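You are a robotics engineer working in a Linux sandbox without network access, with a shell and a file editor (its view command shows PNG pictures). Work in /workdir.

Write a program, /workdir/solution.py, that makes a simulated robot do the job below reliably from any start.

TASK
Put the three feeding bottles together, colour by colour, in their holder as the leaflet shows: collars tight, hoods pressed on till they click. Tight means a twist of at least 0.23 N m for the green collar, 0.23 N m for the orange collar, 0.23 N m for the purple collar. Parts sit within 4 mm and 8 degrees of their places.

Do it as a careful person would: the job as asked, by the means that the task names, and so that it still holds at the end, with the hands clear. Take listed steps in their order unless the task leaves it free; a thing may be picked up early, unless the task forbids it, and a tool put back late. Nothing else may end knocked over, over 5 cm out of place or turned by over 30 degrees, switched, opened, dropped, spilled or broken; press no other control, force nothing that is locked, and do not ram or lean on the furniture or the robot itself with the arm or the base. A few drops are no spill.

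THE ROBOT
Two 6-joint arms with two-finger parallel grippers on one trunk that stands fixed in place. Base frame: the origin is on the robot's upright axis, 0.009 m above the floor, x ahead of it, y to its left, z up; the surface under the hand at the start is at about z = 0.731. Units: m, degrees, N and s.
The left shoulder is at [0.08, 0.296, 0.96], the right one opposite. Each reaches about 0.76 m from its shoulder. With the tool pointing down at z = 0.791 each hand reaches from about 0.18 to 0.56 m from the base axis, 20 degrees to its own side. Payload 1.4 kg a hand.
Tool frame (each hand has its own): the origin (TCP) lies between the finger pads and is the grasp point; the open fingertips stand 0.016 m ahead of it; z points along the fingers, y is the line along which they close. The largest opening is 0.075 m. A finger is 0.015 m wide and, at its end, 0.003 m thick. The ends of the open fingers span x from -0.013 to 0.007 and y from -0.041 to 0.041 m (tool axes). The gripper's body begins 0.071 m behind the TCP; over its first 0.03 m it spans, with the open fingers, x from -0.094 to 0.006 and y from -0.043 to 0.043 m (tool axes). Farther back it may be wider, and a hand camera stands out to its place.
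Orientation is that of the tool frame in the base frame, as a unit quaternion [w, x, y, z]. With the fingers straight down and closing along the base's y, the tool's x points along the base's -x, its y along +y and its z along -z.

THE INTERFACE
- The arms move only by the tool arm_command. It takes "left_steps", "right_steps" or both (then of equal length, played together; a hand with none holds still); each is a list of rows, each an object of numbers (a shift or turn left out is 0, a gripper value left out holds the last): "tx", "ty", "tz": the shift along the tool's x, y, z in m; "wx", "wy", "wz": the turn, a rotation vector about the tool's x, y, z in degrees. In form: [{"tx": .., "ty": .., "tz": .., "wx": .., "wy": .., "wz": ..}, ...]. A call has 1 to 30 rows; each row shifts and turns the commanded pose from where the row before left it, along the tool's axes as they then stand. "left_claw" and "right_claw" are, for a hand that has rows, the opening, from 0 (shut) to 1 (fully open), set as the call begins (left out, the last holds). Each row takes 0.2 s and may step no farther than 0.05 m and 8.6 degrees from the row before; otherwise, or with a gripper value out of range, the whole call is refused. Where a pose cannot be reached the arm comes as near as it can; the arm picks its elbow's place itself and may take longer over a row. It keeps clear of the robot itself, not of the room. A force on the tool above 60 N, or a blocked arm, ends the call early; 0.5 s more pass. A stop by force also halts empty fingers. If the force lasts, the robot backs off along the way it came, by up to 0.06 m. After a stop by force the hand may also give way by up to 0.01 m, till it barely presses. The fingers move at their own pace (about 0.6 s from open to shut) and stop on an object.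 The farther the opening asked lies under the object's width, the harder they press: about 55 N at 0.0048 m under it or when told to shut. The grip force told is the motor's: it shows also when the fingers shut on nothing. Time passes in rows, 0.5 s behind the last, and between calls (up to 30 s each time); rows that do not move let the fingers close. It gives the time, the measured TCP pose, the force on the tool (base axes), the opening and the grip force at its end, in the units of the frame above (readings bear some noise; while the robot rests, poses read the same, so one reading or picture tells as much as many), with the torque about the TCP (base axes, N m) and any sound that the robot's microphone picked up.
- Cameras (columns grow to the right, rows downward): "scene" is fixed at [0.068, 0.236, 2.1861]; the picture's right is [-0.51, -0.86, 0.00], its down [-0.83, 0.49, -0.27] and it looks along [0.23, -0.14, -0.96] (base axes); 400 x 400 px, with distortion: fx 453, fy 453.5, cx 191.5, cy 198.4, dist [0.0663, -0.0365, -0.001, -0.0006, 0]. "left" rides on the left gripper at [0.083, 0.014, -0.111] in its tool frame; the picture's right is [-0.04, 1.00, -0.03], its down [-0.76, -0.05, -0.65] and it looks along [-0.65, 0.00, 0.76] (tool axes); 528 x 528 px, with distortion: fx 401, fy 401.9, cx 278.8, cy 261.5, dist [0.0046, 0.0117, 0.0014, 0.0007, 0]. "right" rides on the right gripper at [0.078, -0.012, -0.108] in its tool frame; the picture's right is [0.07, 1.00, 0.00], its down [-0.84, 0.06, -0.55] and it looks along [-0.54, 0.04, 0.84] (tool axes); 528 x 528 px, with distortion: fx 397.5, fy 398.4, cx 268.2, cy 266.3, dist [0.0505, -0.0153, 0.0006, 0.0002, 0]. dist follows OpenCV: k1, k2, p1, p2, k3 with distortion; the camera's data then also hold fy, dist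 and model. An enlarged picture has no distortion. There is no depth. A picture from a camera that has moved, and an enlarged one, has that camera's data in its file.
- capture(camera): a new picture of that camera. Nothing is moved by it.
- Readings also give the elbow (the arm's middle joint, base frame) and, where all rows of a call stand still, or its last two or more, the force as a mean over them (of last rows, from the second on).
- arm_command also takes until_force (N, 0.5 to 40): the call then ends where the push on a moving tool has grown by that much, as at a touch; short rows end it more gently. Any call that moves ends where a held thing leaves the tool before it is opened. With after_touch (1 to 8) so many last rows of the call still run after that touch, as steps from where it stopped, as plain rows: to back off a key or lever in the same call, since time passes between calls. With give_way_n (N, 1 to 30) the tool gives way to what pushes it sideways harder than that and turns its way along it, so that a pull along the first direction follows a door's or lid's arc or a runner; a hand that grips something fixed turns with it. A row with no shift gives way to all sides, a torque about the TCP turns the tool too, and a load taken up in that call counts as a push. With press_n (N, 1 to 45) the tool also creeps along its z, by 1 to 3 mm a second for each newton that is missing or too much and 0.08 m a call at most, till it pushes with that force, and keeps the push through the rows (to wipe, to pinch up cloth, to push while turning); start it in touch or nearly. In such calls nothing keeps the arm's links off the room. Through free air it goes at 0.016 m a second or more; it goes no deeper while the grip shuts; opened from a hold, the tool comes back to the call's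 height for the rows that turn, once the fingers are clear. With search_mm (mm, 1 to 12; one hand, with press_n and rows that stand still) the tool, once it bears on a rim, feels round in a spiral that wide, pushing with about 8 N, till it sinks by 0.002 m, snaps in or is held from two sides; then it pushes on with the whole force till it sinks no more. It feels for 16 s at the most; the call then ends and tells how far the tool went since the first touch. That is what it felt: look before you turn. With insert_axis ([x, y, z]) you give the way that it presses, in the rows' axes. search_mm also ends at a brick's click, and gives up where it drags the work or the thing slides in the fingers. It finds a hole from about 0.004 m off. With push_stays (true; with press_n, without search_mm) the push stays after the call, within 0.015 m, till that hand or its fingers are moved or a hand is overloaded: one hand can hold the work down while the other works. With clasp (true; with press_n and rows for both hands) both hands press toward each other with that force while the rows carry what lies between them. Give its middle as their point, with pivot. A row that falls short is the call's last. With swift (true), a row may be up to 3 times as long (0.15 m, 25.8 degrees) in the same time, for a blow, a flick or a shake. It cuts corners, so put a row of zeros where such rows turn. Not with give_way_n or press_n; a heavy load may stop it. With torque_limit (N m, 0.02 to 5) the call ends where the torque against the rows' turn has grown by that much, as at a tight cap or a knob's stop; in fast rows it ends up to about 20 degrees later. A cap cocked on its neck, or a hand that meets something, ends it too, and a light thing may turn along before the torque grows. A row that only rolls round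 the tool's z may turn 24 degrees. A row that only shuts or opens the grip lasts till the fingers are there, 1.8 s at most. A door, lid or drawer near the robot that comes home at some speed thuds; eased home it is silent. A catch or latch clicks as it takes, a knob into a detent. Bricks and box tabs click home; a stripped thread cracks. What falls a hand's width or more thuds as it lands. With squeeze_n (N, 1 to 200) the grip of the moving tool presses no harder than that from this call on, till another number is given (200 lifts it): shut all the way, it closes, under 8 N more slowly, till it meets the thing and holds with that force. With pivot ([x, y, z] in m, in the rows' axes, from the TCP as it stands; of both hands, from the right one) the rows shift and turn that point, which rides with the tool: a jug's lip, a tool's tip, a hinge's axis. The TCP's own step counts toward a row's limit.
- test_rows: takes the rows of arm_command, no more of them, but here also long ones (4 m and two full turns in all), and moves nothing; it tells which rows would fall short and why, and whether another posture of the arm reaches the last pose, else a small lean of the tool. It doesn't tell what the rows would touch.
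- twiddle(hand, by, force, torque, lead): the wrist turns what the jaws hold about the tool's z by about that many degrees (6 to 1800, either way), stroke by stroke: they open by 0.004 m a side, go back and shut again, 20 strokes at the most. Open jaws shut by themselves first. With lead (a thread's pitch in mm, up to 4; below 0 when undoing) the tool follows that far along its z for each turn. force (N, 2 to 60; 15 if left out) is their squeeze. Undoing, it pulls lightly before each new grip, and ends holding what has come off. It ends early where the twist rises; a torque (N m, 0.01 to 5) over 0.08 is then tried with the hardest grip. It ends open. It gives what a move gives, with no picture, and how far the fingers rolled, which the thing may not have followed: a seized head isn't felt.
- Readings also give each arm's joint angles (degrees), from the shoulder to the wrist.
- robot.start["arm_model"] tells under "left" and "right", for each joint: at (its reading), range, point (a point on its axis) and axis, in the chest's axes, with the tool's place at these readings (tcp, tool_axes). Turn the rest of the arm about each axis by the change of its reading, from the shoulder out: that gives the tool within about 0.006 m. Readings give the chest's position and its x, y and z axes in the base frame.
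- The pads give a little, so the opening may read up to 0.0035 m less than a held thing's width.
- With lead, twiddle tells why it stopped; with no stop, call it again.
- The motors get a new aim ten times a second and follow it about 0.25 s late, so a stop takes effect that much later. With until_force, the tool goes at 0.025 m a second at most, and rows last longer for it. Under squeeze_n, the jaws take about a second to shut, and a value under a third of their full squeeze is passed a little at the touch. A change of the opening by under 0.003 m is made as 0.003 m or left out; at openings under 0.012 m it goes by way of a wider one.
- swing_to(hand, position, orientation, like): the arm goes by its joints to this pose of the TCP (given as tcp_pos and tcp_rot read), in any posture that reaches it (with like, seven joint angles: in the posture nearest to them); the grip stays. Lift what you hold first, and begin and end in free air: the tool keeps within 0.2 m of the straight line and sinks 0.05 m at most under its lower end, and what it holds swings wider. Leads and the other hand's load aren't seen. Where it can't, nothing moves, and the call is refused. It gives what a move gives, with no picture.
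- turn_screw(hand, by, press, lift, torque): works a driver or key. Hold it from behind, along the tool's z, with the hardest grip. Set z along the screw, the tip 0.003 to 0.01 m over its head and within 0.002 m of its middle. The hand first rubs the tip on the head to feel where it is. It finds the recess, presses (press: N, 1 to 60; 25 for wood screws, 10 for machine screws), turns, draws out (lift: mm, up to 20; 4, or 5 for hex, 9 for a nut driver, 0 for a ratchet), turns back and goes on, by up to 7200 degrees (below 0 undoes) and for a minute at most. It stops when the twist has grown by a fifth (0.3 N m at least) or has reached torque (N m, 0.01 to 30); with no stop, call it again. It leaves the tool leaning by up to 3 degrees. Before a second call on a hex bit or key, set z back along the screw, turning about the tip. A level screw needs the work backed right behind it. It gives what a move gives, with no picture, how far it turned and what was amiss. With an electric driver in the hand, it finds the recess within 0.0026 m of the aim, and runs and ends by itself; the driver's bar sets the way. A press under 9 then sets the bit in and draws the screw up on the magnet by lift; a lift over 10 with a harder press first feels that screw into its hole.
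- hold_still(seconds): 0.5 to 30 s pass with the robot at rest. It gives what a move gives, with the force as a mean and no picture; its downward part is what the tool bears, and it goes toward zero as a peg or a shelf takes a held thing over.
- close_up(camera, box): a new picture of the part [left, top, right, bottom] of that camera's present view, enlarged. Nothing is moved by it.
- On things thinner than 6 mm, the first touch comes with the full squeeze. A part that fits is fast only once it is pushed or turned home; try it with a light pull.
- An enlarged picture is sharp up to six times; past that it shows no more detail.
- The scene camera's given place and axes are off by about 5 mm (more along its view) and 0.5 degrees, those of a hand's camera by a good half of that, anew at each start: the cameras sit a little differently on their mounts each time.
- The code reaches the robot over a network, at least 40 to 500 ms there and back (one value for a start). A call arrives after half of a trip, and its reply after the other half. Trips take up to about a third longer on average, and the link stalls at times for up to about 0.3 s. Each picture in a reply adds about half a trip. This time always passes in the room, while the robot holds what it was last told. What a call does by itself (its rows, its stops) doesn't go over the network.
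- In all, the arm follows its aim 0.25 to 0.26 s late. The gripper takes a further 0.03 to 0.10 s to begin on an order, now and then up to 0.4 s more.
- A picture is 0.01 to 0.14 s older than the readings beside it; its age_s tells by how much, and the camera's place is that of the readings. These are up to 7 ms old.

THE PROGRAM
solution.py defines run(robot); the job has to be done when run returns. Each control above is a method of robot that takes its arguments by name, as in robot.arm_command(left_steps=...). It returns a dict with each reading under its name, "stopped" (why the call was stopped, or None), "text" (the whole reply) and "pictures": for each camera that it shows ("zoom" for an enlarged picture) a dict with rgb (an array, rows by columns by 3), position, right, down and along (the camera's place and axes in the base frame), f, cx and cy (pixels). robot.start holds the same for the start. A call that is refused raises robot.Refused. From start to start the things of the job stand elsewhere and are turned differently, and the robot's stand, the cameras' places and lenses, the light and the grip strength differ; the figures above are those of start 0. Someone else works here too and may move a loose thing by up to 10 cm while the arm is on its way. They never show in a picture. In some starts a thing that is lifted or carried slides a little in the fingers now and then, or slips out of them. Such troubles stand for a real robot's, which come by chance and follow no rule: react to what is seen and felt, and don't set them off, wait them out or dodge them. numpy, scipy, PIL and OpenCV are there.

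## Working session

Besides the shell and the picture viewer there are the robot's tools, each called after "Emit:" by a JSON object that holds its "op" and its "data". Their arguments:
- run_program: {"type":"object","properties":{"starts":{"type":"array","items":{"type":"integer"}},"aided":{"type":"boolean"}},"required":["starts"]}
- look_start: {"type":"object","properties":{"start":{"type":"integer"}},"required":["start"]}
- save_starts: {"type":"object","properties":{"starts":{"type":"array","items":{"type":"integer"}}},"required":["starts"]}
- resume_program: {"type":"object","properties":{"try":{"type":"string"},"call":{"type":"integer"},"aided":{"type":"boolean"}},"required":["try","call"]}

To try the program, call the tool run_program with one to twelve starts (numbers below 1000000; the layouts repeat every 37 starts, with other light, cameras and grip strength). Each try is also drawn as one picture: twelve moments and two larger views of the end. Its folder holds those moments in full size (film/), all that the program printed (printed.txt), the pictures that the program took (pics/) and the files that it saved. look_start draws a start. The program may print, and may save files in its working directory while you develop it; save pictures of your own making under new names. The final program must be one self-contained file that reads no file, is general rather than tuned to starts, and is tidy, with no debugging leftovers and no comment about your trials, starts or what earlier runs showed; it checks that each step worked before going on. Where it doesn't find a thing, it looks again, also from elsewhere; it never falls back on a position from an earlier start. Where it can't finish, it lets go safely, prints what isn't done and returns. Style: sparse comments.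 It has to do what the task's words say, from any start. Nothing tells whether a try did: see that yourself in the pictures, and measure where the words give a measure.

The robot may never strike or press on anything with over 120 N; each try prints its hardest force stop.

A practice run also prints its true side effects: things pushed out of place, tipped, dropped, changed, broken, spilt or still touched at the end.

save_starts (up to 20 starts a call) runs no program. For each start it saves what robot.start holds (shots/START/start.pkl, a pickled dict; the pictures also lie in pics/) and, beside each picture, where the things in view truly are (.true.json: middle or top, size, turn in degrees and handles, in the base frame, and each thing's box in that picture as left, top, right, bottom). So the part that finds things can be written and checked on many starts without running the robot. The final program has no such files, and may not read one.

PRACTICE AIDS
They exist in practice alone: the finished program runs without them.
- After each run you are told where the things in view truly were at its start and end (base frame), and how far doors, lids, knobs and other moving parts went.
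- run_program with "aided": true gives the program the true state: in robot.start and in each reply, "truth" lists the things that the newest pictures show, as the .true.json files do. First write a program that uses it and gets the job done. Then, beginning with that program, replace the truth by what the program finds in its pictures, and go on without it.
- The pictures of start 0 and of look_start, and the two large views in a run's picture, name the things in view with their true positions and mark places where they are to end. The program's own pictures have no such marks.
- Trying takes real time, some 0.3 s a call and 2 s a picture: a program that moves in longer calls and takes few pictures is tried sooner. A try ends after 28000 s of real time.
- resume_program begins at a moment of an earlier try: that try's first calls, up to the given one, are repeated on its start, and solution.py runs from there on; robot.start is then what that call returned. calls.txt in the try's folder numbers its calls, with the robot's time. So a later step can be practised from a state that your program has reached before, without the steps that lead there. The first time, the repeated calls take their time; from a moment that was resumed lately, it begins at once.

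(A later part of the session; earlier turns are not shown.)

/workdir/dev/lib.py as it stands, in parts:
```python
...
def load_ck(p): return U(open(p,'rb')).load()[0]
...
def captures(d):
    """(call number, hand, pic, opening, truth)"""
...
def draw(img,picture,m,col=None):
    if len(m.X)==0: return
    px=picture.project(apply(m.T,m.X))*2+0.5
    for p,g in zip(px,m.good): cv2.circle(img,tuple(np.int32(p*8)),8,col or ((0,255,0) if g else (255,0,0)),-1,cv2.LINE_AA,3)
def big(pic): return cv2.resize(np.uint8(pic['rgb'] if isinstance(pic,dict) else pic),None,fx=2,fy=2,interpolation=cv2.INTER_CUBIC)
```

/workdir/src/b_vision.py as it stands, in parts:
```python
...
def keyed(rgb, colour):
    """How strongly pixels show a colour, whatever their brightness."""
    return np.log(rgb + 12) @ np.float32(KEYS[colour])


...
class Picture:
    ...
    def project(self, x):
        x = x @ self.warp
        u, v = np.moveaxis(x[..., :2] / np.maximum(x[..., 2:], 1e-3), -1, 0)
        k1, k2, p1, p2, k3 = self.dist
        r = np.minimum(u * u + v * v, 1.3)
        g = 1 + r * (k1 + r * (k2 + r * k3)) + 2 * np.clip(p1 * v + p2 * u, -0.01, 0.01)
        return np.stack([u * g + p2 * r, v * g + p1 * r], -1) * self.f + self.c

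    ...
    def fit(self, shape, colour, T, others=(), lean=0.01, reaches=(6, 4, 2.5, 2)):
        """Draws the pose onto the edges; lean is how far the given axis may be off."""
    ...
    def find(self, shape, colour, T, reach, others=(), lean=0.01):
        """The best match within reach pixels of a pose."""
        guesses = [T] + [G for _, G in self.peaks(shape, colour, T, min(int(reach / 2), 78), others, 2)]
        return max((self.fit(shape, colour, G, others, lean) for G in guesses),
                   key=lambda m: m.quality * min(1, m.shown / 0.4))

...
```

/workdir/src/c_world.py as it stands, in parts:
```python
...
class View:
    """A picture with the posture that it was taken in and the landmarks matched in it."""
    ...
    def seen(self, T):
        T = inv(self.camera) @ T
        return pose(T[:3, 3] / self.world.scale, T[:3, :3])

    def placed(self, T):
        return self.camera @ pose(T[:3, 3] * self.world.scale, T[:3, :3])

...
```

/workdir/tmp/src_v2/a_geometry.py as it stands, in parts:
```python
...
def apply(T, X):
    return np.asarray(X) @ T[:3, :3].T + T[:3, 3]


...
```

```bash
cd /workdir; sed -n '/^def trial/,$p' runs/028_start36/solution.py; for s in 0 12 19 20 36 7; do echo == $s; ./L 026_start$s | grep -E 'TROUBLE|CHECKPOINT|Error|cpu' | cut -c1-150; done; cat dev/hv.py; cat dev/pm.py
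```

```text
def trial(self, stack, top):
    world, (ring, bottle, nipple, collar) = self.world, stack[:4]
    s = world.scale
    rise = UP * SCREWED_DOWN * s
    arm, tilt, first, last = self.wrench_plan(collar, bottle.p + rise)
    helper = self.other(arm)
    held = self.grip("collar", tilt)
    R = self.hover(arm, collar, held, bottle.p + rise, 0.065)
    self.look(arm)
    names = (str(collar), collar.colour + ' feed', 'holder')
    brief(*names)
    T = pose(bottle.p + rise, R) @ inv(held)
    arm.glide(pose(UP * 0.02) @ T, 0.006)
    arm.settle(T, 0.002)
    self.shut(arm, collar)
    for t in stack[1:]:
        world.remove(t)
    arm.load = Load(bottle, held @ pose(-rise))
    self.rise(arm, 0.05)
    S = pose([0.34, arm.side * 0.03, world.height(TABLE) + 0.19], rot([-arm.side * 38 * DEG, 0, 0]))
    def at(turn):
        return S @ pose(R=rot(UP * (turn - arm.side * 20) * DEG)) @ inv(arm.load.T)
    def B(back):
        return S @ pose(UP * 0.022, attitude(arm.side * 90 * DEG, 100 * DEG)) @ pose(-PAD - UP * back)
    self.go(arm, at(25))
    arm.settle(at(25), 0.002)
    def rel():
        return rotvec(arm.tool[:3, :3] @ at(25)[:3, :3].T) @ S[:3, 2] / DEG, rotvec(helper.tool[:3, :3] @ B(0)[:3, :3].T) @ S[:3, 2] / DEG
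    def step(x):
        q = arm.aim_for(at(x))
        helper.note(arm.follow(arm.ramp(q, 2) + [q] * 2))
        a, b = rel()
        log('x', x, 'MA %.2f MB %.2f rotA %.1f rotB %.1f rel %.1f' % (arm.moment @ S[:3, 2], helper.moment @ S[:3, 2], a, b, a - b), arm.force, helper.force)
    for x in (22, 19, 16, 13):
        step(x)
    arm.glide(at(25))
    self.go(helper, B(0.07), OPEN)
    helper.glide(B(0.05))
    view = self.snap(helper); brief(*names); log('A says', apply(arm.tool @ arm.load.T, UP * 0.05 * s))
    want = arm.tool @ arm.load.T
    m = view.picture.find(bottle.shape, bottle.colour, view.seen(want), 40, [(collar.shape, view.seen(want @ pose(rise)))], 0.05)
    log('B sees', m.quality, m.shown, (inv(want) @ view.placed(m.T))[:3, 3] * 1000, swing(want[:3, 2], view.placed(m.T)[:3, 2]) / DEG)
    helper.glide(B(0), 0.006)
    helper.settle(B(0), 0.002)
    self.snap(helper)
    arm.note(helper.follow([helper.aim] * 2, 0, squeeze_n=200))
    st(helper, 'B shut', B(0)); st(arm, 'A', at(25))
    x = 25
    for goal in top:
        self.snap(helper); brief(*names)
        for i in range(25):
            x -= 1.5
            step(x)
            if arm.moment @ S[:3, 2] > goal:
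                break
        self.snap(helper); brief(*names)
        for i in range(25):
            x += 2
            step(x)
            if arm.moment @ S[:3, 2] < 0.03:
                break
    self.snap(arm); self.robot.capture(camera='scene')
    arm.note(helper.follow([helper.aim] * 2, OPEN, squeeze_n=200))
    helper.glide(B(0.07), 0.012)
    self.park(helper)
    st(arm, 'A', at(x))
    T = self.lower(arm, lambda: ring.p, 0.034, [t for st_ in self.stacks for t in st_ if t in world.things])
    world.put(bottle, ring.T, HOLDER); world.mount(nipple, bottle, SEAT['nipple']); world.mount(collar, bottle, SCREWED_DOWN)
    arm.load.thing = collar
    self.release(arm, T)
    self.look(arm); brief(*names)


def experiment(robot):
    job = restore('/workdir/runs/026_start36/ck_547_tight.pkl')
    trial(job, job.stacks[0], (0.2, 0.3, 0.4, 0.5, 0.7))
    trial(job, job.stacks[2], (0.5, 0.9, 1.4))
== 0
[59 90.2] CHECKPOINT survey
[133 274.9] CHECKPOINT bottle
[197 439.6] TROUBLE the place for the nipple isnt where it was
[197 439.6] CHECKPOINT trouble
[199 441.9] TROUBLE the left arm cant get there with the nipple
[199 441.9] CHECKPOINT trouble
[201 443.8] TROUBLE the left arm cant get there with the nipple
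[201 443.8] CHECKPOINT trouble
[203 445.7] TROUBLE the left arm cant get there with the nipple
[203 445.7] CHECKPOINT trouble
[205 447.6] cpu 25.4268
== 12
[71 123.1] CHECKPOINT survey
[144 313.1] CHECKPOINT bottle
[219 522.9] CHECKPOINT nipple
[291 728.5] CHECKPOINT collar
[515 1287.7] CHECKPOINT tight
[541 1371.3] TROUBLE the green hood doesnt go down into its place
[541 1371.3] CHECKPOINT trouble
[585 1492.6] TROUBLE the orange hood doesnt go down into its place
[585 1492.6] CHECKPOINT trouble
[636 1619.5] CHECKPOINT hood
[638 1625.3] cpu 50.5311
== 19
[81 137.8] CHECKPOINT survey
[209 495.8] CHECKPOINT bottle
[244 588.2] TROUBLE the nipple isnt where it was
[244 588.2] CHECKPOINT trouble
[265 622.0] CHECKPOINT askew
 raise RuntimeError("askew")
RuntimeError: askew
[265 622.0] cpu 51.0049
== 20
[82 135.2] CHECKPOINT survey
[117 222.9] TROUBLE the orange bottle isnt where it was
[117 222.9] CHECKPOINT trouble
[169 350.6] CHECKPOINT bottle
[237 536.6] CHECKPOINT nipple
[331 797.1] CHECKPOINT collar
[539 1310.7] CHECKPOINT tight
[576 1411.2] TROUBLE the green hood isnt where it was
[576 1411.2] CHECKPOINT trouble
[690 1625.5] TROUBLE the green hood isnt where it was
[690 1625.5] CHECKPOINT trouble
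[881 2044.1] TROUBLE the purple hood doesnt go down into its place
[881 2044.1] CHECKPOINT trouble
[902 2087.3] CHECKPOINT hood
[904 2092.7] cpu 173.6919
== 36
[65 104.3] CHECKPOINT survey
[135 291.0] CHECKPOINT bottle
[207 490.3] CHECKPOINT nipple
[273 675.6] CHECKPOINT collar
[547 1338.4] CHECKPOINT tight
[556 1357.0] TROUBLE the green hood isnt where it was
[556 1357.0] CHECKPOINT trouble
[618 1520.6] TROUBLE the orange hood doesnt go down into its place
[618 1520.6] CHECKPOINT trouble
[633 1564.0] TROUBLE the orange hood doesnt go down into its place
[633 1564.0] CHECKPOINT trouble
[679 1671.7] CHECKPOINT hood
[681 1677.3] cpu 49.7792
== 7
[66 101.8] CHECKPOINT survey
[143 299.9] CHECKPOINT bottle
[214 491.4] CHECKPOINT nipple
[238 564.5] TROUBLE the green collar doesnt go down into its place
[238 564.5] CHECKPOINT trouble
[253 608.2] TROUBLE the green collar doesnt go down into its place
[253 608.2] CHECKPOINT trouble
[270 657.8] TROUBLE the green collar doesnt go down into its place
[270 657.8] CHECKPOINT trouble
[285 701.6] TROUBLE the green collar doesnt go down into its place
[285 701.6] CHECKPOINT trouble
[287 703.2] cpu 25.839
from lib import *
def kept(d):
    caps={c[0]:c for c in captures(d)[1]}
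    for n,kind,colour,T,mount,s,cast,tool in pickle.load(open(f'/workdir/runs/{d}/kept.pkl','rb')):
        _,h,pic,op,tr=caps[n]; P=Picture(pic,mount,op,cast); S=inv(mount)@T; S[:3,3]/=s
        yield n,kind,colour,T,mount,s,P,S,pic,op
if __name__=='__main__':
    tiles=[]
    for d in sys.argv[2:]:
        for n,kind,colour,T,mount,s,P,S,pic,op in kept(d):
            if kind!=sys.argv[1]: continue
            m=P.fit(SHAPES[kind],None,S,lean=.05); im=big(np.clip(255*(pic['rgb']/255.)**.6,0,255)); draw(im,P,m)
            cs,_=cv2.findContours(cv2.resize(P.free,None,fx=2,fy=2),cv2.RETR_LIST,cv2.CHAIN_APPROX_NONE); cv2.drawContours(im,cs,-1,(0,0,255),1)
            c=np.int32(P.project(apply(S,SHAPES[kind].middle))*2); im=im[c[1]-200:c[1]+200,c[0]-170:c[0]+170].copy(); cv2.putText(im,f'{d[-2:]} {n} {m.quality:.2f}',(4,14),0,.5,(255,255,0),1); tiles.append(im)
    tiles+=[tiles[0]*0]*(-len(tiles)%6)
    Image.fromarray(np.vstack([np.hstack(tiles[i:i+6]) for i in range(0,len(tiles),6)])).save('/workdir/tmp/a.png')
# pm.py cols run:call ...
from lib import *
cols=int(sys.argv[1]); tiles=[]; C={}
for a in sys.argv[2:]:
    d,ns=a.split(':')
    if d not in C: C[d]={c[0]:c for c in captures(d)[1]}
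    for n in ns.split(','):
        for k in ([k for k in C[d] if int(n.split('-')[0])<=k<=int(n.split('-')[-1])]):
            im=C[d][k][2]['rgb'].copy(); im=cv2.resize(im,(400,400),interpolation=cv2.INTER_AREA); cv2.putText(im,f'{d} {k}',(4,392),0,.55,(255,255,0),1); tiles.append(im)
tiles+=[tiles[0]*0]*(-len(tiles)%cols)
Image.fromarray(np.vstack([np.hstack(tiles[i:i+cols]) for i in range(0,len(tiles),cols)])).save('/workdir/tmp/a.png')
```

```bash
cd /workdir; cp -r src tmp/src_v3; ./T 026_start20 560 700 | grep -v '\] view' | cut -c1-230 | head -50; cd dev; python3 pm.py 4 026_start20:560-600
```

```text
[563 1382.8] push 0 err [-1.43 -0.96 -0.03] [-0.1 0.1 0.2] gap 0.030 F [-1.4 -1.1 4.2] M [-0.08 -0.04 -0.02] open 47.6 31.0
[567 1392.4] hover left green hood [0.399 0.188 0.737] 0.0 [-18.4 34.2 110.7 26.3 -0.4 -0.4]
[576 1411.2] TROUBLE the green hood isnt where it was
[576 1411.2] CHECKPOINT trouble
[579 1414.6] hunt green hood 1 []
[579 1414.6] T hood [0.395, 0.189] z0.736 yaw-158.0 tilt0 hood [0.587, -0.058] z0.74 yaw100.0 tilt0 hood [0.579, 0.022] z0.74 yaw-15.0 tilt0 
[579 1414.6] hunt green hood 13 []
[579 1414.6] T hood [0.395, 0.189] z0.736 yaw-158.0 tilt0 hood [0.587, -0.058] z0.74 yaw100.0 tilt0 hood [0.579, 0.022] z0.74 yaw-15.0 tilt0 
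[582 1421.4] hunt green hood 1 []
[582 1421.4] T hood [0.395, 0.189] z0.736 yaw-158.0 tilt0 hood [0.587, -0.058] z0.74 yaw100.0 tilt0 hood [0.579, 0.022] z0.74 yaw-15.0 tilt0 
[582 1421.4] hunt green hood 13 []
[582 1421.4] T hood [0.395, 0.189] z0.736 yaw-158.0 tilt0 hood [0.587, -0.058] z0.74 yaw100.0 tilt0 hood [0.579, 0.022] z0.74 yaw-15.0 tilt0 
[585 1430.0] hunt green hood 1 []
[585 1430.0] T hood [0.395, 0.189] z0.736 yaw-158.0 tilt0 hood [0.587, -0.058] z0.74 yaw100.0 tilt0 hood [0.579, 0.022] z0.74 yaw-15.0 tilt0 
[585 1430.0] hunt green hood 13 []
[585 1430.0] T hood [0.395, 0.189] z0.736 yaw-158.0 tilt0 hood [0.587, -0.058] z0.74 yaw100.0 tilt0 hood [0.579, 0.022] z0.74 yaw-15.0 tilt0 
[588 1436.9] hunt green hood 1 [(np.float64(0.57), array([0.398, 0.191, 0.741]))]
[588 1436.9] T hood [0.395, 0.189] z0.736 yaw-158.0 tilt0 hood [0.587, -0.058] z0.74 yaw100.0 tilt0 hood [0.579, 0.022] z0.74 yaw-15.0 tilt0 
[591 1441.7] examine green hood 0.3403 1.0 [0.401 0.182 0.727] [0.018 0.038 0.999]
[591 1441.7] hunt green hood 13 [(np.float64(0.56), array([0.398, 0.191, 0.779])), (np.float64(0.51), array([0.427, 0.181, 0.72]))]
[591 1441.7] T hood [0.395, 0.189] z0.736 yaw-158.0 tilt0 hood [0.587, -0.058] z0.74 yaw100.0 tilt0 hood [0.579, 0.022] z0.74 yaw-15.0 tilt0 
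[594 1446.4] examine green hood 0.3817 1.0 [0.401 0.184 0.767] [0.018 -0.011 -1.]
[597 1452.4] examine green hood 0.5605 1.0 [0.398 0.19 0.774] [0.016 0.056 -0.998]
[600 1456.7] examine green hood 0.5353 1.0 [0.401 0.189 0.772] [0.043 0.043 -0.998]
[603 1460.6] examine green hood 0.4857 1.0 [0.399 0.19 0.774] [0.046 -0.011 -0.999]
[606 1464.9] examine green hood 0.3198 1.0 [0.427 0.166 0.719] [-0.985 0.135 0.11]
[609 1469.7] hunt green hood 1 []
[609 1469.7] T hood [0.395, 0.189] z0.736 yaw-158.0 tilt0 hood [0.587, -0.058] z0.74 yaw100.0 tilt0 hood [0.579, 0.022] z0.74 yaw-15.0 tilt0 
[609 1469.7] hunt green hood 13 []
[609 1469.7] T hood [0.395, 0.189] z0.736 yaw-158.0 tilt0 hood [0.587, -0.058] z0.74 yaw100.0 tilt0 hood [0.579, 0.022] z0.74 yaw-15.0 tilt0 
[612 1475.7] hunt green hood 1 [(np.float64(0.59), array([0.408, 0.188, 0.725]))]
[612 1475.7] T hood [0.395, 0.189] z0.736 yaw-158.0 tilt0 hood [0.587, -0.058] z0.74 yaw100.0 tilt0 hood [0.579, 0.022] z0.74 yaw-15.0 tilt0 
[615 1479.9] examine green hood 0.3583 1.0 [0.401 0.185 0.728] [0.004 -0.033 0.999]
[618 1485.9] examine green hood 0.4746 1.0 [0.428 0.2 0.693] [0.003 -0.047 0.999]
[621 1490.2] examine green hood 0.5476 1.0 [0.405 0.189 0.729] [-0.036 0.013 0.999]
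[624 1494.1] examine green hood 0.4869 1.0 [0.4 0.19 0.737] [-0.024 0.011 1.]
[624 1494.1] hunt green hood 13 [(np.float64(0.64), array([0.407, 0.188, 0.765])), (np.float64(0.58), array([0.384, 0.199, 0.75])), (np.float64(0.56), array([0.422, 0.181, 0.75])), (np.float
[624 1494.1] T hood [0.395, 0.189] z0.736 yaw-158.0 tilt0 hood [0.587, -0.058] z0.74 yaw100.0 tilt0 hood [0.579, 0.022] z0.74 yaw-15.0 tilt0 
[627 1500.4] examine green hood 0.3971 1.0 [0.402 0.182 0.764] [-0.024 -0.026 -0.999]
[630 1506.6] examine green hood 0.5193 1.0 [0.399 0.19 0.774] [0.048 0.061 -0.997]
[633 1510.8] examine green hood 0.5752 1.0 [0.403 0.19 0.769] [0.03 -0.01 -0.999]
[636 1514.7] examine green hood 0.4532 1.0 [0.399 0.19 0.776] [0.037 -0.014 -0.999]
[639 1519.0] examine green hood 0.2163 1.0 [0.379 0.198 0.759] [0.919 -0.394 0.015]
[642 1522.7] hunt green hood 1 []
[642 1522.7] T hood [0.395, 0.189] z0.736 yaw-158.0 tilt0 hood [0.587, -0.058] z0.74 yaw100.0 tilt0 hood [0.579, 0.022] z0.74 yaw-15.0 tilt0 
[642 1522.7] hunt green hood 13 []
[642 1522.7] T hood [0.395, 0.189] z0.736 yaw-158.0 tilt0 hood [0.587, -0.058] z0.74 yaw100.0 tilt0 hood [0.579, 0.022] z0.74 yaw-15.0 tilt0 
[645 1529.1] hunt green hood 1 []
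[645 1529.1] T hood [0.395, 0.189] z0.736 yaw-158.0 tilt0 hood [0.587, -0.058] z0.74 yaw100.0 tilt0 hood [0.579, 0.022] z0.74 yaw-15.0 tilt0 
[645 1529.1] hunt green hood 13 []
```

View /workdir/tmp/a.png

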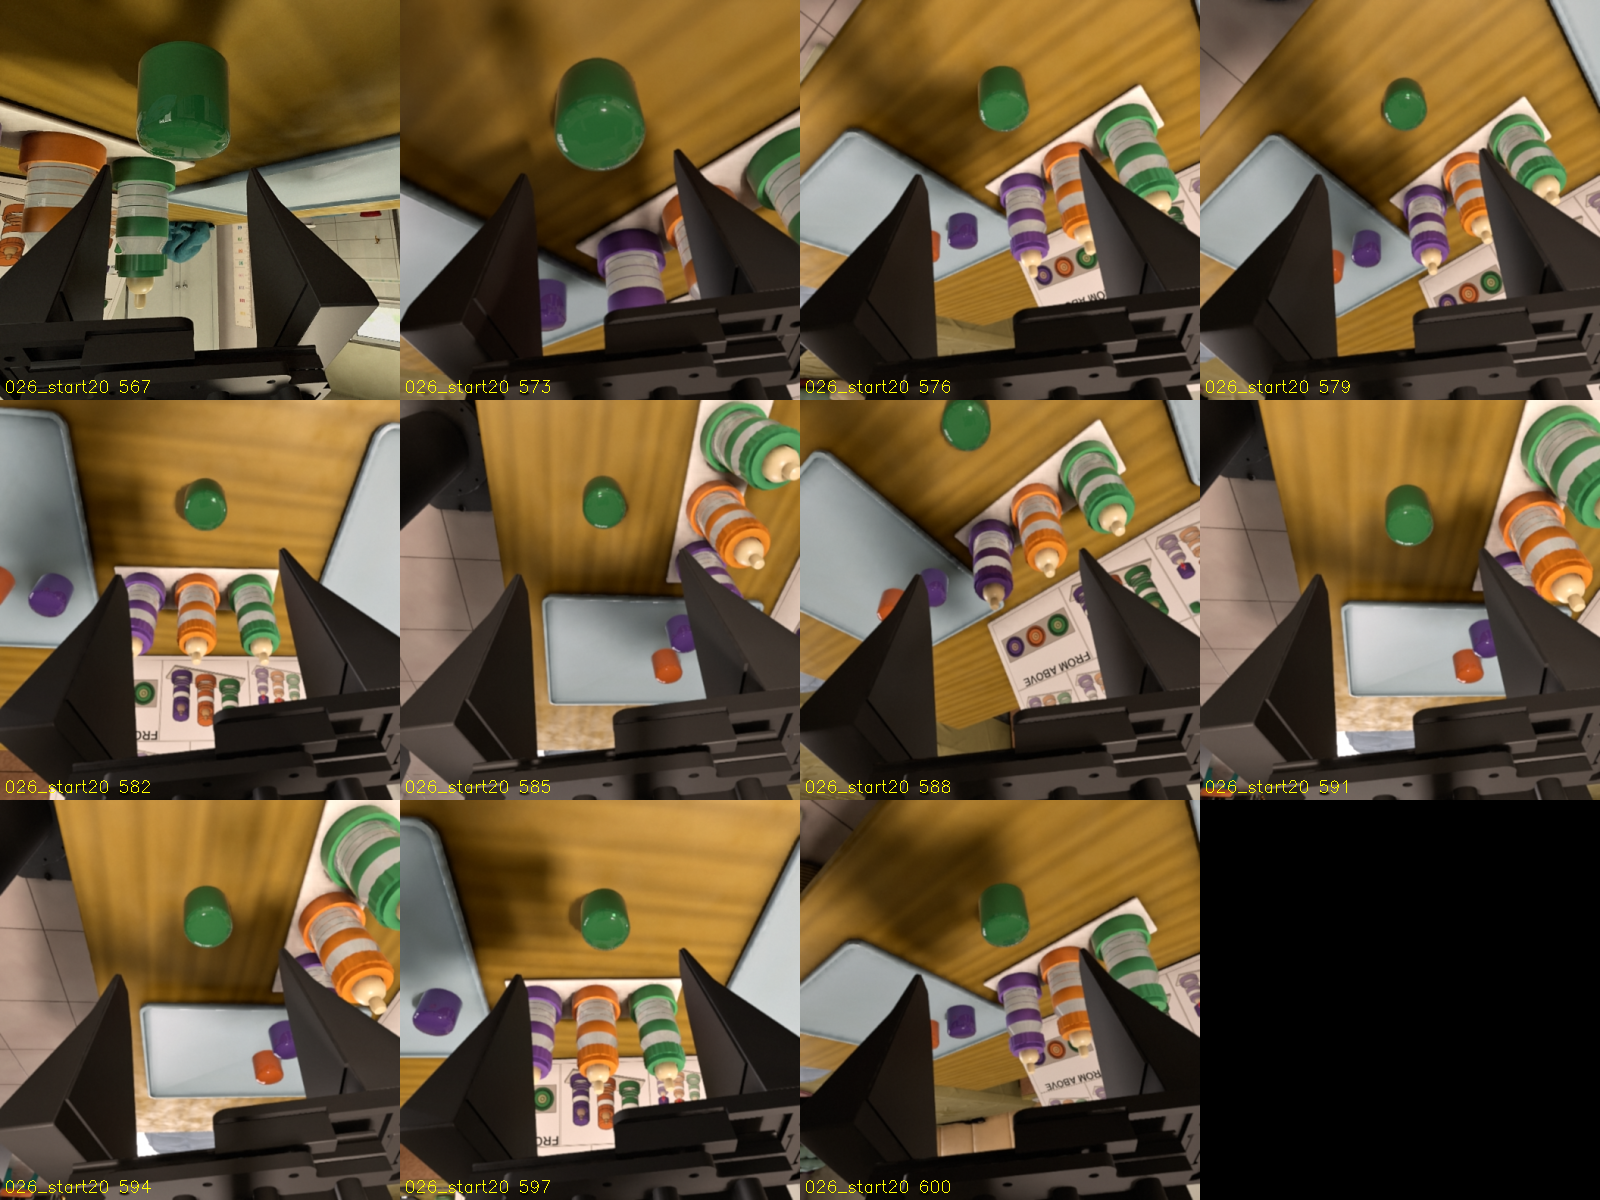

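```bash
cd /workdir/dev; cat > t8.py <<'E'
from lib import *
job=load_ck('/workdir/runs/026_start20/ck_576_trouble.pkl'); w=job.world
caps={c[0]:c for c in captures('026_start20')[1]}
th=job.parts['hood'][0]; tiles=[]
for n in (567,573,576,582,591,597):
    _,h,pic,op,tr=caps[n]; arm=getattr(job,h); v=View(w,arm.cal,pic,op,None)
    m=v.picture.find(th.shape,'green',v.seen(th.T),20)
    m2=v.picture.fit(th.shape,None,v.seen(th.T))
    print(n,m.quality,m2.quality,v.placed(m.T)[:3,3],v.placed(m2.T)[:3,3],th.p)
    im=big(pic); draw(im,v.picture,m); c=np.int32(v.picture.project(apply(m.T,th.shape.middle))*2); im=np.pad(im,((200,200),(200,200),(0,0)))
    r=180 if n<574 else 100
    tiles.append(cv2.resize(im[c[1]+200-r:c[1]+200+r,c[0]+200-r:c[0]+200+r],(540,540)))
    c=c//2; row=v.picture.img[c[1]-10,c[0]:c[0]+70:2]; print(np.round(keyed(row,'green'),2))
Image.fromarray(np.vstack([np.hstack(tiles[:3]),np.hstack(tiles[3:])])).save('/workdir/tmp/a.png')
E
python3 t8.py
```

```text
567 0.4184865303726199 0.9636394242908846 [0.4   0.191 0.736] [0.399 0.189 0.737] [0.399 0.188 0.737]
[ 0.78  0.66  0.72  0.73  0.72  0.83  0.81  0.92  0.92  0.92  1.    1.01  0.91  0.92  0.57  0.51  0.54  0.79  0.63  0.61  0.52  0.47  0.43  0.42  0.38  0.32  0.29  0.21  0.09 -0.04 -0.16 -0.27 -0.28 -0.29 -0.29]
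573 0.3886359944772087 0.8767768595041323 [0.399 0.19  0.737] [0.399 0.19  0.737] [0.399 0.188 0.737]
[ 0.57  0.38  0.16  0.1   0.09  0.22  0.45  0.55  0.6   0.61  0.61  0.62  0.62  0.61  0.56  0.52  0.49  0.49  0.52  0.61  0.65  0.59  0.56  0.56  0.51  0.44  0.3   0.11 -0.14 -0.26 -0.3  -0.31 -0.31 -0.31 -0.31]
576 0.3987438922012735 0.8294005102040816 [0.397 0.19  0.738] [0.398 0.189 0.737] [0.399 0.188 0.737]
[ 0.68  0.61  0.59  0.63  0.62  0.53  0.45  0.45  0.49  0.51  0.53  0.5   0.42  0.33  0.19 -0.06 -0.24 -0.31 -0.31 -0.31 -0.31 -0.31 -0.31 -0.31 -0.31 -0.3  -0.3  -0.31 -0.3  -0.3  -0.29 -0.3  -0.29 -0.29 -0.28]
582 0.3901204841384587 0.7919367056645064 [0.397 0.188 0.738] [0.398 0.188 0.736] [0.399 0.188 0.737]
[ 0.7   0.67  0.63  0.63  0.56  0.54  0.59  0.6   0.52  0.57  0.59  0.41  0.13 -0.14 -0.24 -0.26 -0.26 -0.25 -0.26 -0.25 -0.26 -0.25 -0.25 -0.25 -0.26 -0.25 -0.26 -0.26 -0.26 -0.26 -0.25 -0.26 -0.25 -0.26 -0.26]
591 0.3502462010434611 0.6995041322314048 [0.402 0.184 0.727] [0.4   0.191 0.737] [0.399 0.188 0.737]
[ 0.52  0.58  0.59  0.63  0.63  0.64  0.66  0.66  0.66  0.56  0.52  0.62  0.54  0.44  0.26 -0.01 -0.22 -0.29 -0.3  -0.31 -0.32 -0.3  -0.3  -0.31 -0.32 -0.3  -0.32 -0.31 -0.32 -0.31 -0.31 -0.33 -0.33 -0.34 -0.36]
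597 0.3841186506174282 0.8938842975206611 [0.398 0.189 0.738] [0.399 0.189 0.736] [0.399 0.188 0.737]
[ 0.68  0.61  0.59  0.59  0.59  0.64  0.74  0.74  0.65  0.6   0.52  0.47  0.4   0.26  0.08 -0.15 -0.25 -0.27 -0.28 -0.28 -0.28 -0.28 -0.28 -0.28 -0.28 -0.28 -0.28 -0.28 -0.28 -0.28 -0.28 -0.27 -0.28 -0.28 -0.28]
```

View /workdir/tmp/a.png

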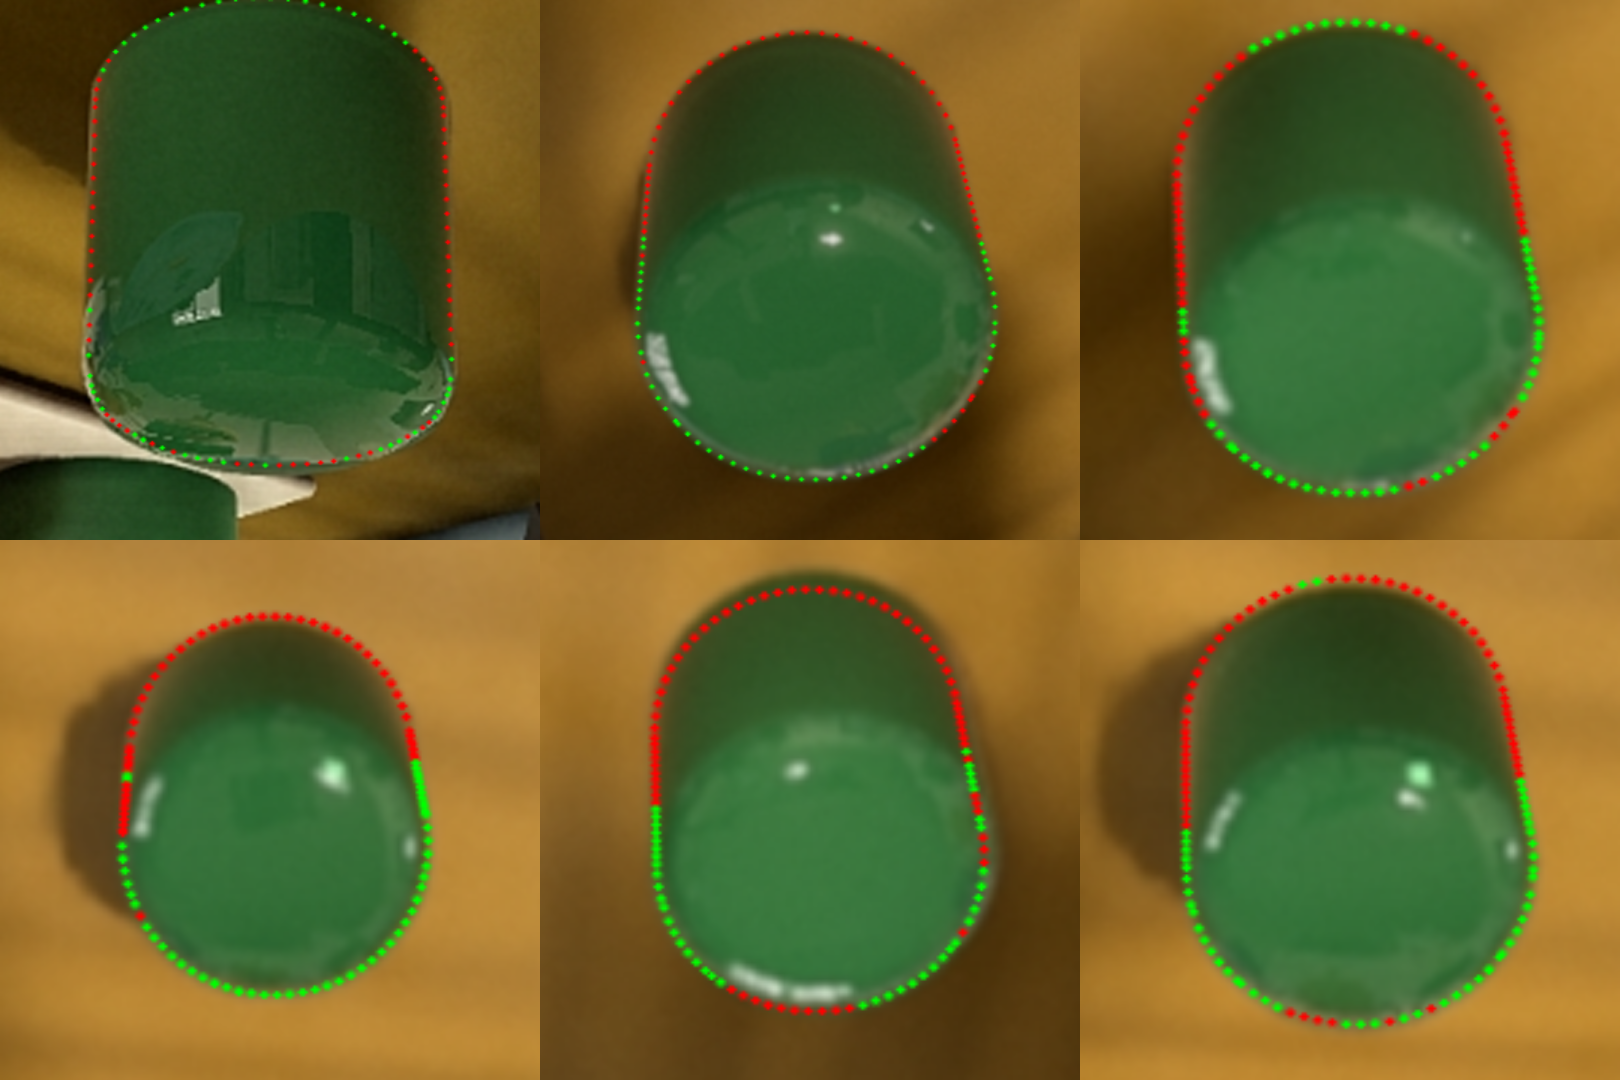

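```bash
cd /workdir; ls shots | wc -l; ls shots | sort -n | tr '\n' ' '; python3 - <<'E'
import numpy as np,cv2,os
from PIL import Image
S=sorted(map(int,os.listdir('shots'))); t=[]
for s in S:
    im=cv2.resize(np.array(Image.open(f'shots/{s}/pics/000_left.png').convert('RGB')),(200,200),interpolation=cv2.INTER_AREA); cv2.putText(im,str(s),(3,195),0,.6,(255,255,0),2); t.append(im)
t+=[t[0]*0]*(-len(t)%8)
Image.fromarray(np.vstack([np.hstack(t[i:i+8]) for i in range(0,len(t),8)])).save('tmp/a.png')
E
```

```text
37
0 1 2 3 4 5 6 7 8 9 10 11 12 13 14 15 16 17 18 19 20 21 22 23 24 25 26 27 28 29 30 31 32 33 34 35 36 
```

View /workdir/tmp/a.png

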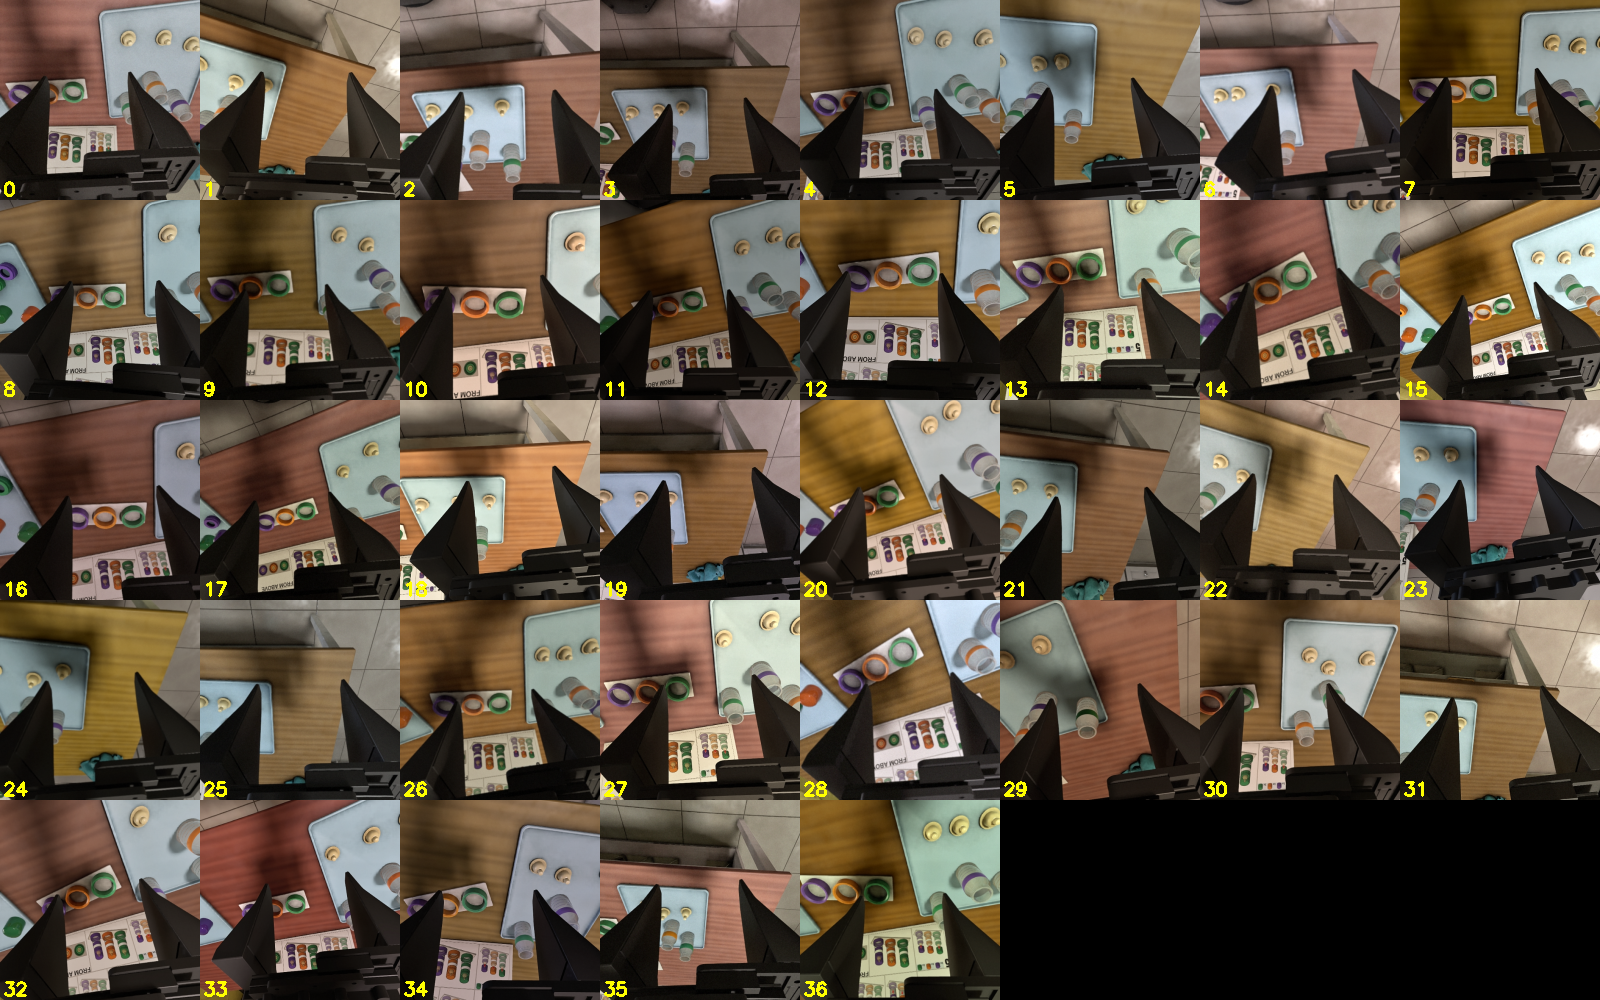

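```bash
cd /workdir; grep -l "left the tool" runs/*/log.txt; grep -H "left the tool\|thud" runs/0*/log.txt | cut -c1-220; grep -H -A1 "\] relay" runs/02[3-6]*/log.txt | grep hover | cut -c1-140; cat dev/tr.py
```

```text
runs/024_start12/log.txt
runs/toy0/log.txt
runs/toy19/log.txt
runs/024_start12/log.txt:[115 242.3] >> arm_command stopped in row 6 (left hand): the held thing left the tool; the commanded pose is now the measured one ['stopped in row 6 (left hand): the held thing left the tool; the
runs/024_start12/log.txt:[116 243.3] TROUBLE the left arm was stopped (stopped in row 6 (left hand): the held thing left the tool; the commanded pose is now the measured one)
runs/026_start19/log.txt-[106 207.8] hover left orange bottle [0.693 0.223 0.74 ] 0.0 [-6.6 57.3 64.6 10.8  2.5  1.7]
runs/026_start19/log.txt-[160 361.1] hover left purple bottle [0.6   0.159 0.74 ] 0.0 [-14.   52.9  62.7  37.2   2.3   1.5]
runs/026_start19/log.txt-[209 495.8] hover left nipple [0.505 0.199 0.74 ] 0.0 [-12.2  49.9  84.4  33.7   2.3   1.4]
runs/026_start20/log.txt-[283 664.9] hover right purple collar [ 0.515 -0.155  0.74 ] 0.1176 [17.9 53.2 78.4 34.3 -0.5 -0.1]
runs/026_start20/log.txt-[539 1310.7] hover right green hood [ 0.648 -0.113  0.74 ] 0.4076 [15.  65.6 57.8 19.5 13.9 17.7]
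# tr.py run from to names...  : truth at each capture
from lib import *
_,caps=captures(sys.argv[1])
for n,h,pic,op,tr in caps:
    if int(sys.argv[2])<=n<=int(sys.argv[3]):
        print(n,h,' | '.join(f"{x['name'][0]}{x['name'].split()[-1][:3]} {int(x['centre'][0]*1000)},{int(x['centre'][1]*1000)} z{int(x['foot_top_z'][0]*1000)} t{x['tilt']}"+(f" y{x['yaw']}" if 'holder' in x['name'] else '') for x in tr or [] if any(k in x['name'] for k in sys.argv[4:])))
```

```bash
cd /workdir; ./T 024_start12 105 125 | cut -c1-200; ./T 026_start19 209 270 | cut -c1-220; cd dev; python3 pm.py 4 026_start19:125-140,232-265
```

```text
[106 221.4] view or:0.96!0.2 pr:0.80/0.1 ob:0.91/0.2 [0.03 0.01 0. 0. 0.09 -0.01]
[106 221.4] misfit orange bottle 0.9715 0.8686 [-0.01 -0.128 0.046] [-0.101 -0.007 0.]
[106 221.4] plan purple bottle 1.5625
[106 221.4] hover left purple bottle [0.423 0.396 0.746] 0.0 [14.7 18. 116. 25.3 1.7 0.1]
[110 229.7] view pb:0.91/0.2 [0.01 0.05 0.01 -0.04 -0.01 0.]
[113 239.6] shut 0.0408 gap 0.002 F [-0.1 0.4 2.1] M [-0.02 -0.03 0.01] open 40.0 31.9
[114 239.6] T bottle [0.412, 0.402] z0.746 yaw99.0 tilt1 
[115 242.3] >> arm_command stopped in row 6 (left hand): the held thing left the tool; the commanded pose is now the measured one [stopped in row 6 (left hand): the held thing left the tool;
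[116 243.3] TROUBLE the left arm was stopped (stopped in row 6 (left hand): the held thing left the tool; the commanded pose is now the measured one)
[116 243.3] CHECKPOINT trouble
[116 243.3] hover left purple bottle [0.445 -0.045 0.751] 0.0 [-40.9 46.4 69.1 43.2 1.1 -0.9]
[117 243.3] tight route -0.0043
[120 253.0] view oh:0.75/0.2 pc:0.88/0.2 ph:0.58/0.2 gh:0.60!0.5 [-0.06 -0.01 0.01 -0.01 0. -0.04]
[120 253.0] T bottle [0.409, 0.4] z0.746 yaw98.0 tilt0 
[120 253.0] held purple bottle None 0.5336 0.6643 [1.46 -0.48 -1.89] [0.409 0.69 -0.194]
[120 253.0] held purple bottle purple 0.0 0.6643 [0.51 -1.3 -1.59] [0.851 0.102 -0.404]
[120 253.0] TROUBLE the place for the purple bottle isnt where it was
[120 253.0] CHECKPOINT trouble
[120 253.0] Traceback (most recent call last):
[120 253.0] cpu 15.0309
[209 495.8] view gr:0.66!0.1 or:0.93/0.2 pr:0.80/0.3 ob:0.94/0.2 pb:0.92/0.2 [-0.03 0.03 0.06 0.13 0.04 -0.02]
[209 495.8] misfit purple bottle 0.9447 0.8475 [-0.032 0.083 0.111] [-0.053 -0.114 0.]
[209 495.8] CHECKPOINT bottle
[209 495.8] plan nipple 14.1738
[209 495.8] relay 0.5625 4.0 [0.414 -0.07 0.735]
[209 495.8] hover left nipple [0.505 0.199 0.74] 0.0 [-12.2 49.9 84.4 33.7 2.3 1.4]
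[215 512.9] view cn:0.98/0.3 gr:0.91/0.3 cn:0.96/0.3 cn:0.93/0.3 [0.04 -0.03 0.04 0.09 -0.04 0.03]
[219 527.4] shut 0.0277 gap 0.004 F [-1.5 0.5 0.5] M [0. 0. 0.02] open 21.7 8.3
[220 527.4] T nipple [0.515, 0.295] z0.734 yaw101.0 tilt0 nipple [0.5, 0.21] z0.734 yaw-17.0 tilt0 nipple [0.478, 0.112] z0.734 yaw-18.0 tilt0 
[221 531.4] hover left nipple [0.414 -0.07 0.735] 0.0 [-45.2 62.9 59.6 45.2 2. 1.]
[225 539.6] view or:0.90/0.2 gc:0.88/0.1 [-0.07 0.01 0. -0.01 -0.01 -0.]
[225 539.6] T nipple [0.515, 0.295] z0.734 yaw101.0 tilt0 nipple [0.414, -0.061] z0.756 yaw-50.0 tilt0 nipple [0.478, 0.112] z0.734 yaw-18.0 tilt0 
[225 539.6] held nipple 0.7056 [-2.04 -0.75 1.27] [1.35 -0.48 -0.36]
[231 560.1] push 0 err [0.35 0.76 -1.24] [0.1 0. 0.1] gap 0.013 F [0.8 -0.5 1.8] M [-0.02 0.03 0.] open 19.9 9.6
[235 569.0] view pr:0.88/0.2 gc:0.75/0.1 oc:0.83/0.1 cn:0.10!1.0 [-0.13 0. -0. -0.01 -0.01 -0.]
[235 569.0] hover right nipple [0.414 -0.07 0.735] 0.0 [35.9 29.2 133.4 -28.7 0.2 -3.9]
[241 584.2] view cn:0.83/0.3 gr:0.63/0.4 cn:0.69/0.4 or:0.96/0.2 gb:0.94!0.1 ob:0.87/0.5 cn:0.15!1.0 [0. -0.13 0.05 0.04 0.15 0.01]
[244 588.2] view cn:0.94/0.5 gr:0.82/0.3 or:0.90/0.2 gb:0.90/0.2 ob:0.91/0.3 cn:0.36!1.0 [0.15 0.09 0.01 -0.06 -0. 0.04]
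[244 588.2] TROUBLE the nipple isnt where it was
[244 588.2] CHECKPOINT trouble
[247 591.4] view cn:0.94/0.5 gr:0.72/0.3 or:0.93/0.2 pr:0.89/0.2 gb:0.71/0.2 ob:0.91/0.2 pb:0.82/0.3 [0.17 -0.13 -0.09 -0.15 -0.05 0.06]
[247 591.4] hunt nipple 1 []
[247 591.4] T nipple [0.515, 0.295] z0.734 yaw101.0 tilt0 nipple [0.414, -0.055] z0.73 yaw-51.0 tilt0 nipple [0.478, 0.112] z0.734 yaw-18.0 tilt0 
[247 591.4] hunt nipple 13 [(np.float64(0.53), array([0.591, -0.164, 0.766]))]
[247 591.4] T nipple [0.515, 0.295] z0.734 yaw101.0 tilt0 nipple [0.414, -0.055] z0.73 yaw-51.0 tilt0 nipple [0.478, 0.112] z0.734 yaw-18.0 tilt0 
[250 598.3] view gr:0.72/0.3 or:0.96/0.1 pr:0.83/0.2 oh:0.98/0.3 gb:0.74/0.3 ob:0.90/0.3 pb:0.86/0.3 [0. -0.31 0.05 0.53 0.24 -0.11]
[250 598.3] examine nipple 0.2839 0.72 [0.572 -0.151 0.797] [-0.467 0.782 -0.413]
[253 604.7] view cn:0.97/0.3 gr:0.70/0.2 cn:0.76/0.3 or:0.94/0.2 gb:0.73/0.3 ob:0.86/0.2 [-0.27 0.07 0.01 -0.01 -0.29 0.12]
[253 604.7] hunt nipple 1 []
[253 604.7] T nipple [0.515, 0.295] z0.734 yaw101.0 tilt0 nipple [0.414, -0.055] z0.73 yaw-51.0 tilt0 nipple [0.478, 0.112] z0.734 yaw-18.0 tilt0 
[253 604.7] hunt nipple 13 [(np.float64(0.6), array([0.483, 0.102, 0.75]))]
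[253 604.7] T nipple [0.515, 0.295] z0.734 yaw101.0 tilt0 nipple [0.414, -0.055] z0.73 yaw-51.0 tilt0 nipple [0.478, 0.112] z0.734 yaw-18.0 tilt0 
[256 611.5] view cn:0.96/0.3 gr:0.95/0.2 cn:0.80/0.5 gb:0.94/0.7 [-0. 0.04 -0.08 -0.26 -0.25 0.15]
[256 611.5] examine nipple 0.614 0.7009 [0.481 0.1 0.752] [-0.046 -0.015 -0.999]
[259 616.0] view cn:0.95/0.6 cn:0.74/0.5 [0.24 0.03 0.06 0.17 0.17 -0.16]
[259 616.0] examine nipple 0.1773 0.3714 [0.484 0.104 0.746] [-0.042 -0.014 -0.999]
[262 619.4] view cn:0.92/0.3 cn:0.91/0.5 [-0.14 0.04 0.03 0.04 -0.06 0.05]
[262 619.4] examine nipple 0.4767 0.7168 [0.482 0.1 0.752] [-0.038 -0.037 -0.999]
[265 622.0] view cn:0.99/0.3 gr:0.87/0.2 cn:0.98/0.3 [-0.11 -0.06 -0.06 -0.11 -0.15 0.1]
[265 622.0] examine nipple 0.5892 0.6857 [0.482 0.1 0.751] [-0.023 -0.021 -1.]
[265 622.0] examined nipple [0.482 0.1 0.751] [-0.034 -0.018 -0.999] [np.float64(0.2070541176022665), np.float64(0.24503984293802816)] 11.1085
[265 622.0] CHECKPOINT askew
[265 622.0] Traceback (most recent call last):
[265 622.0] cpu 51.0049
```

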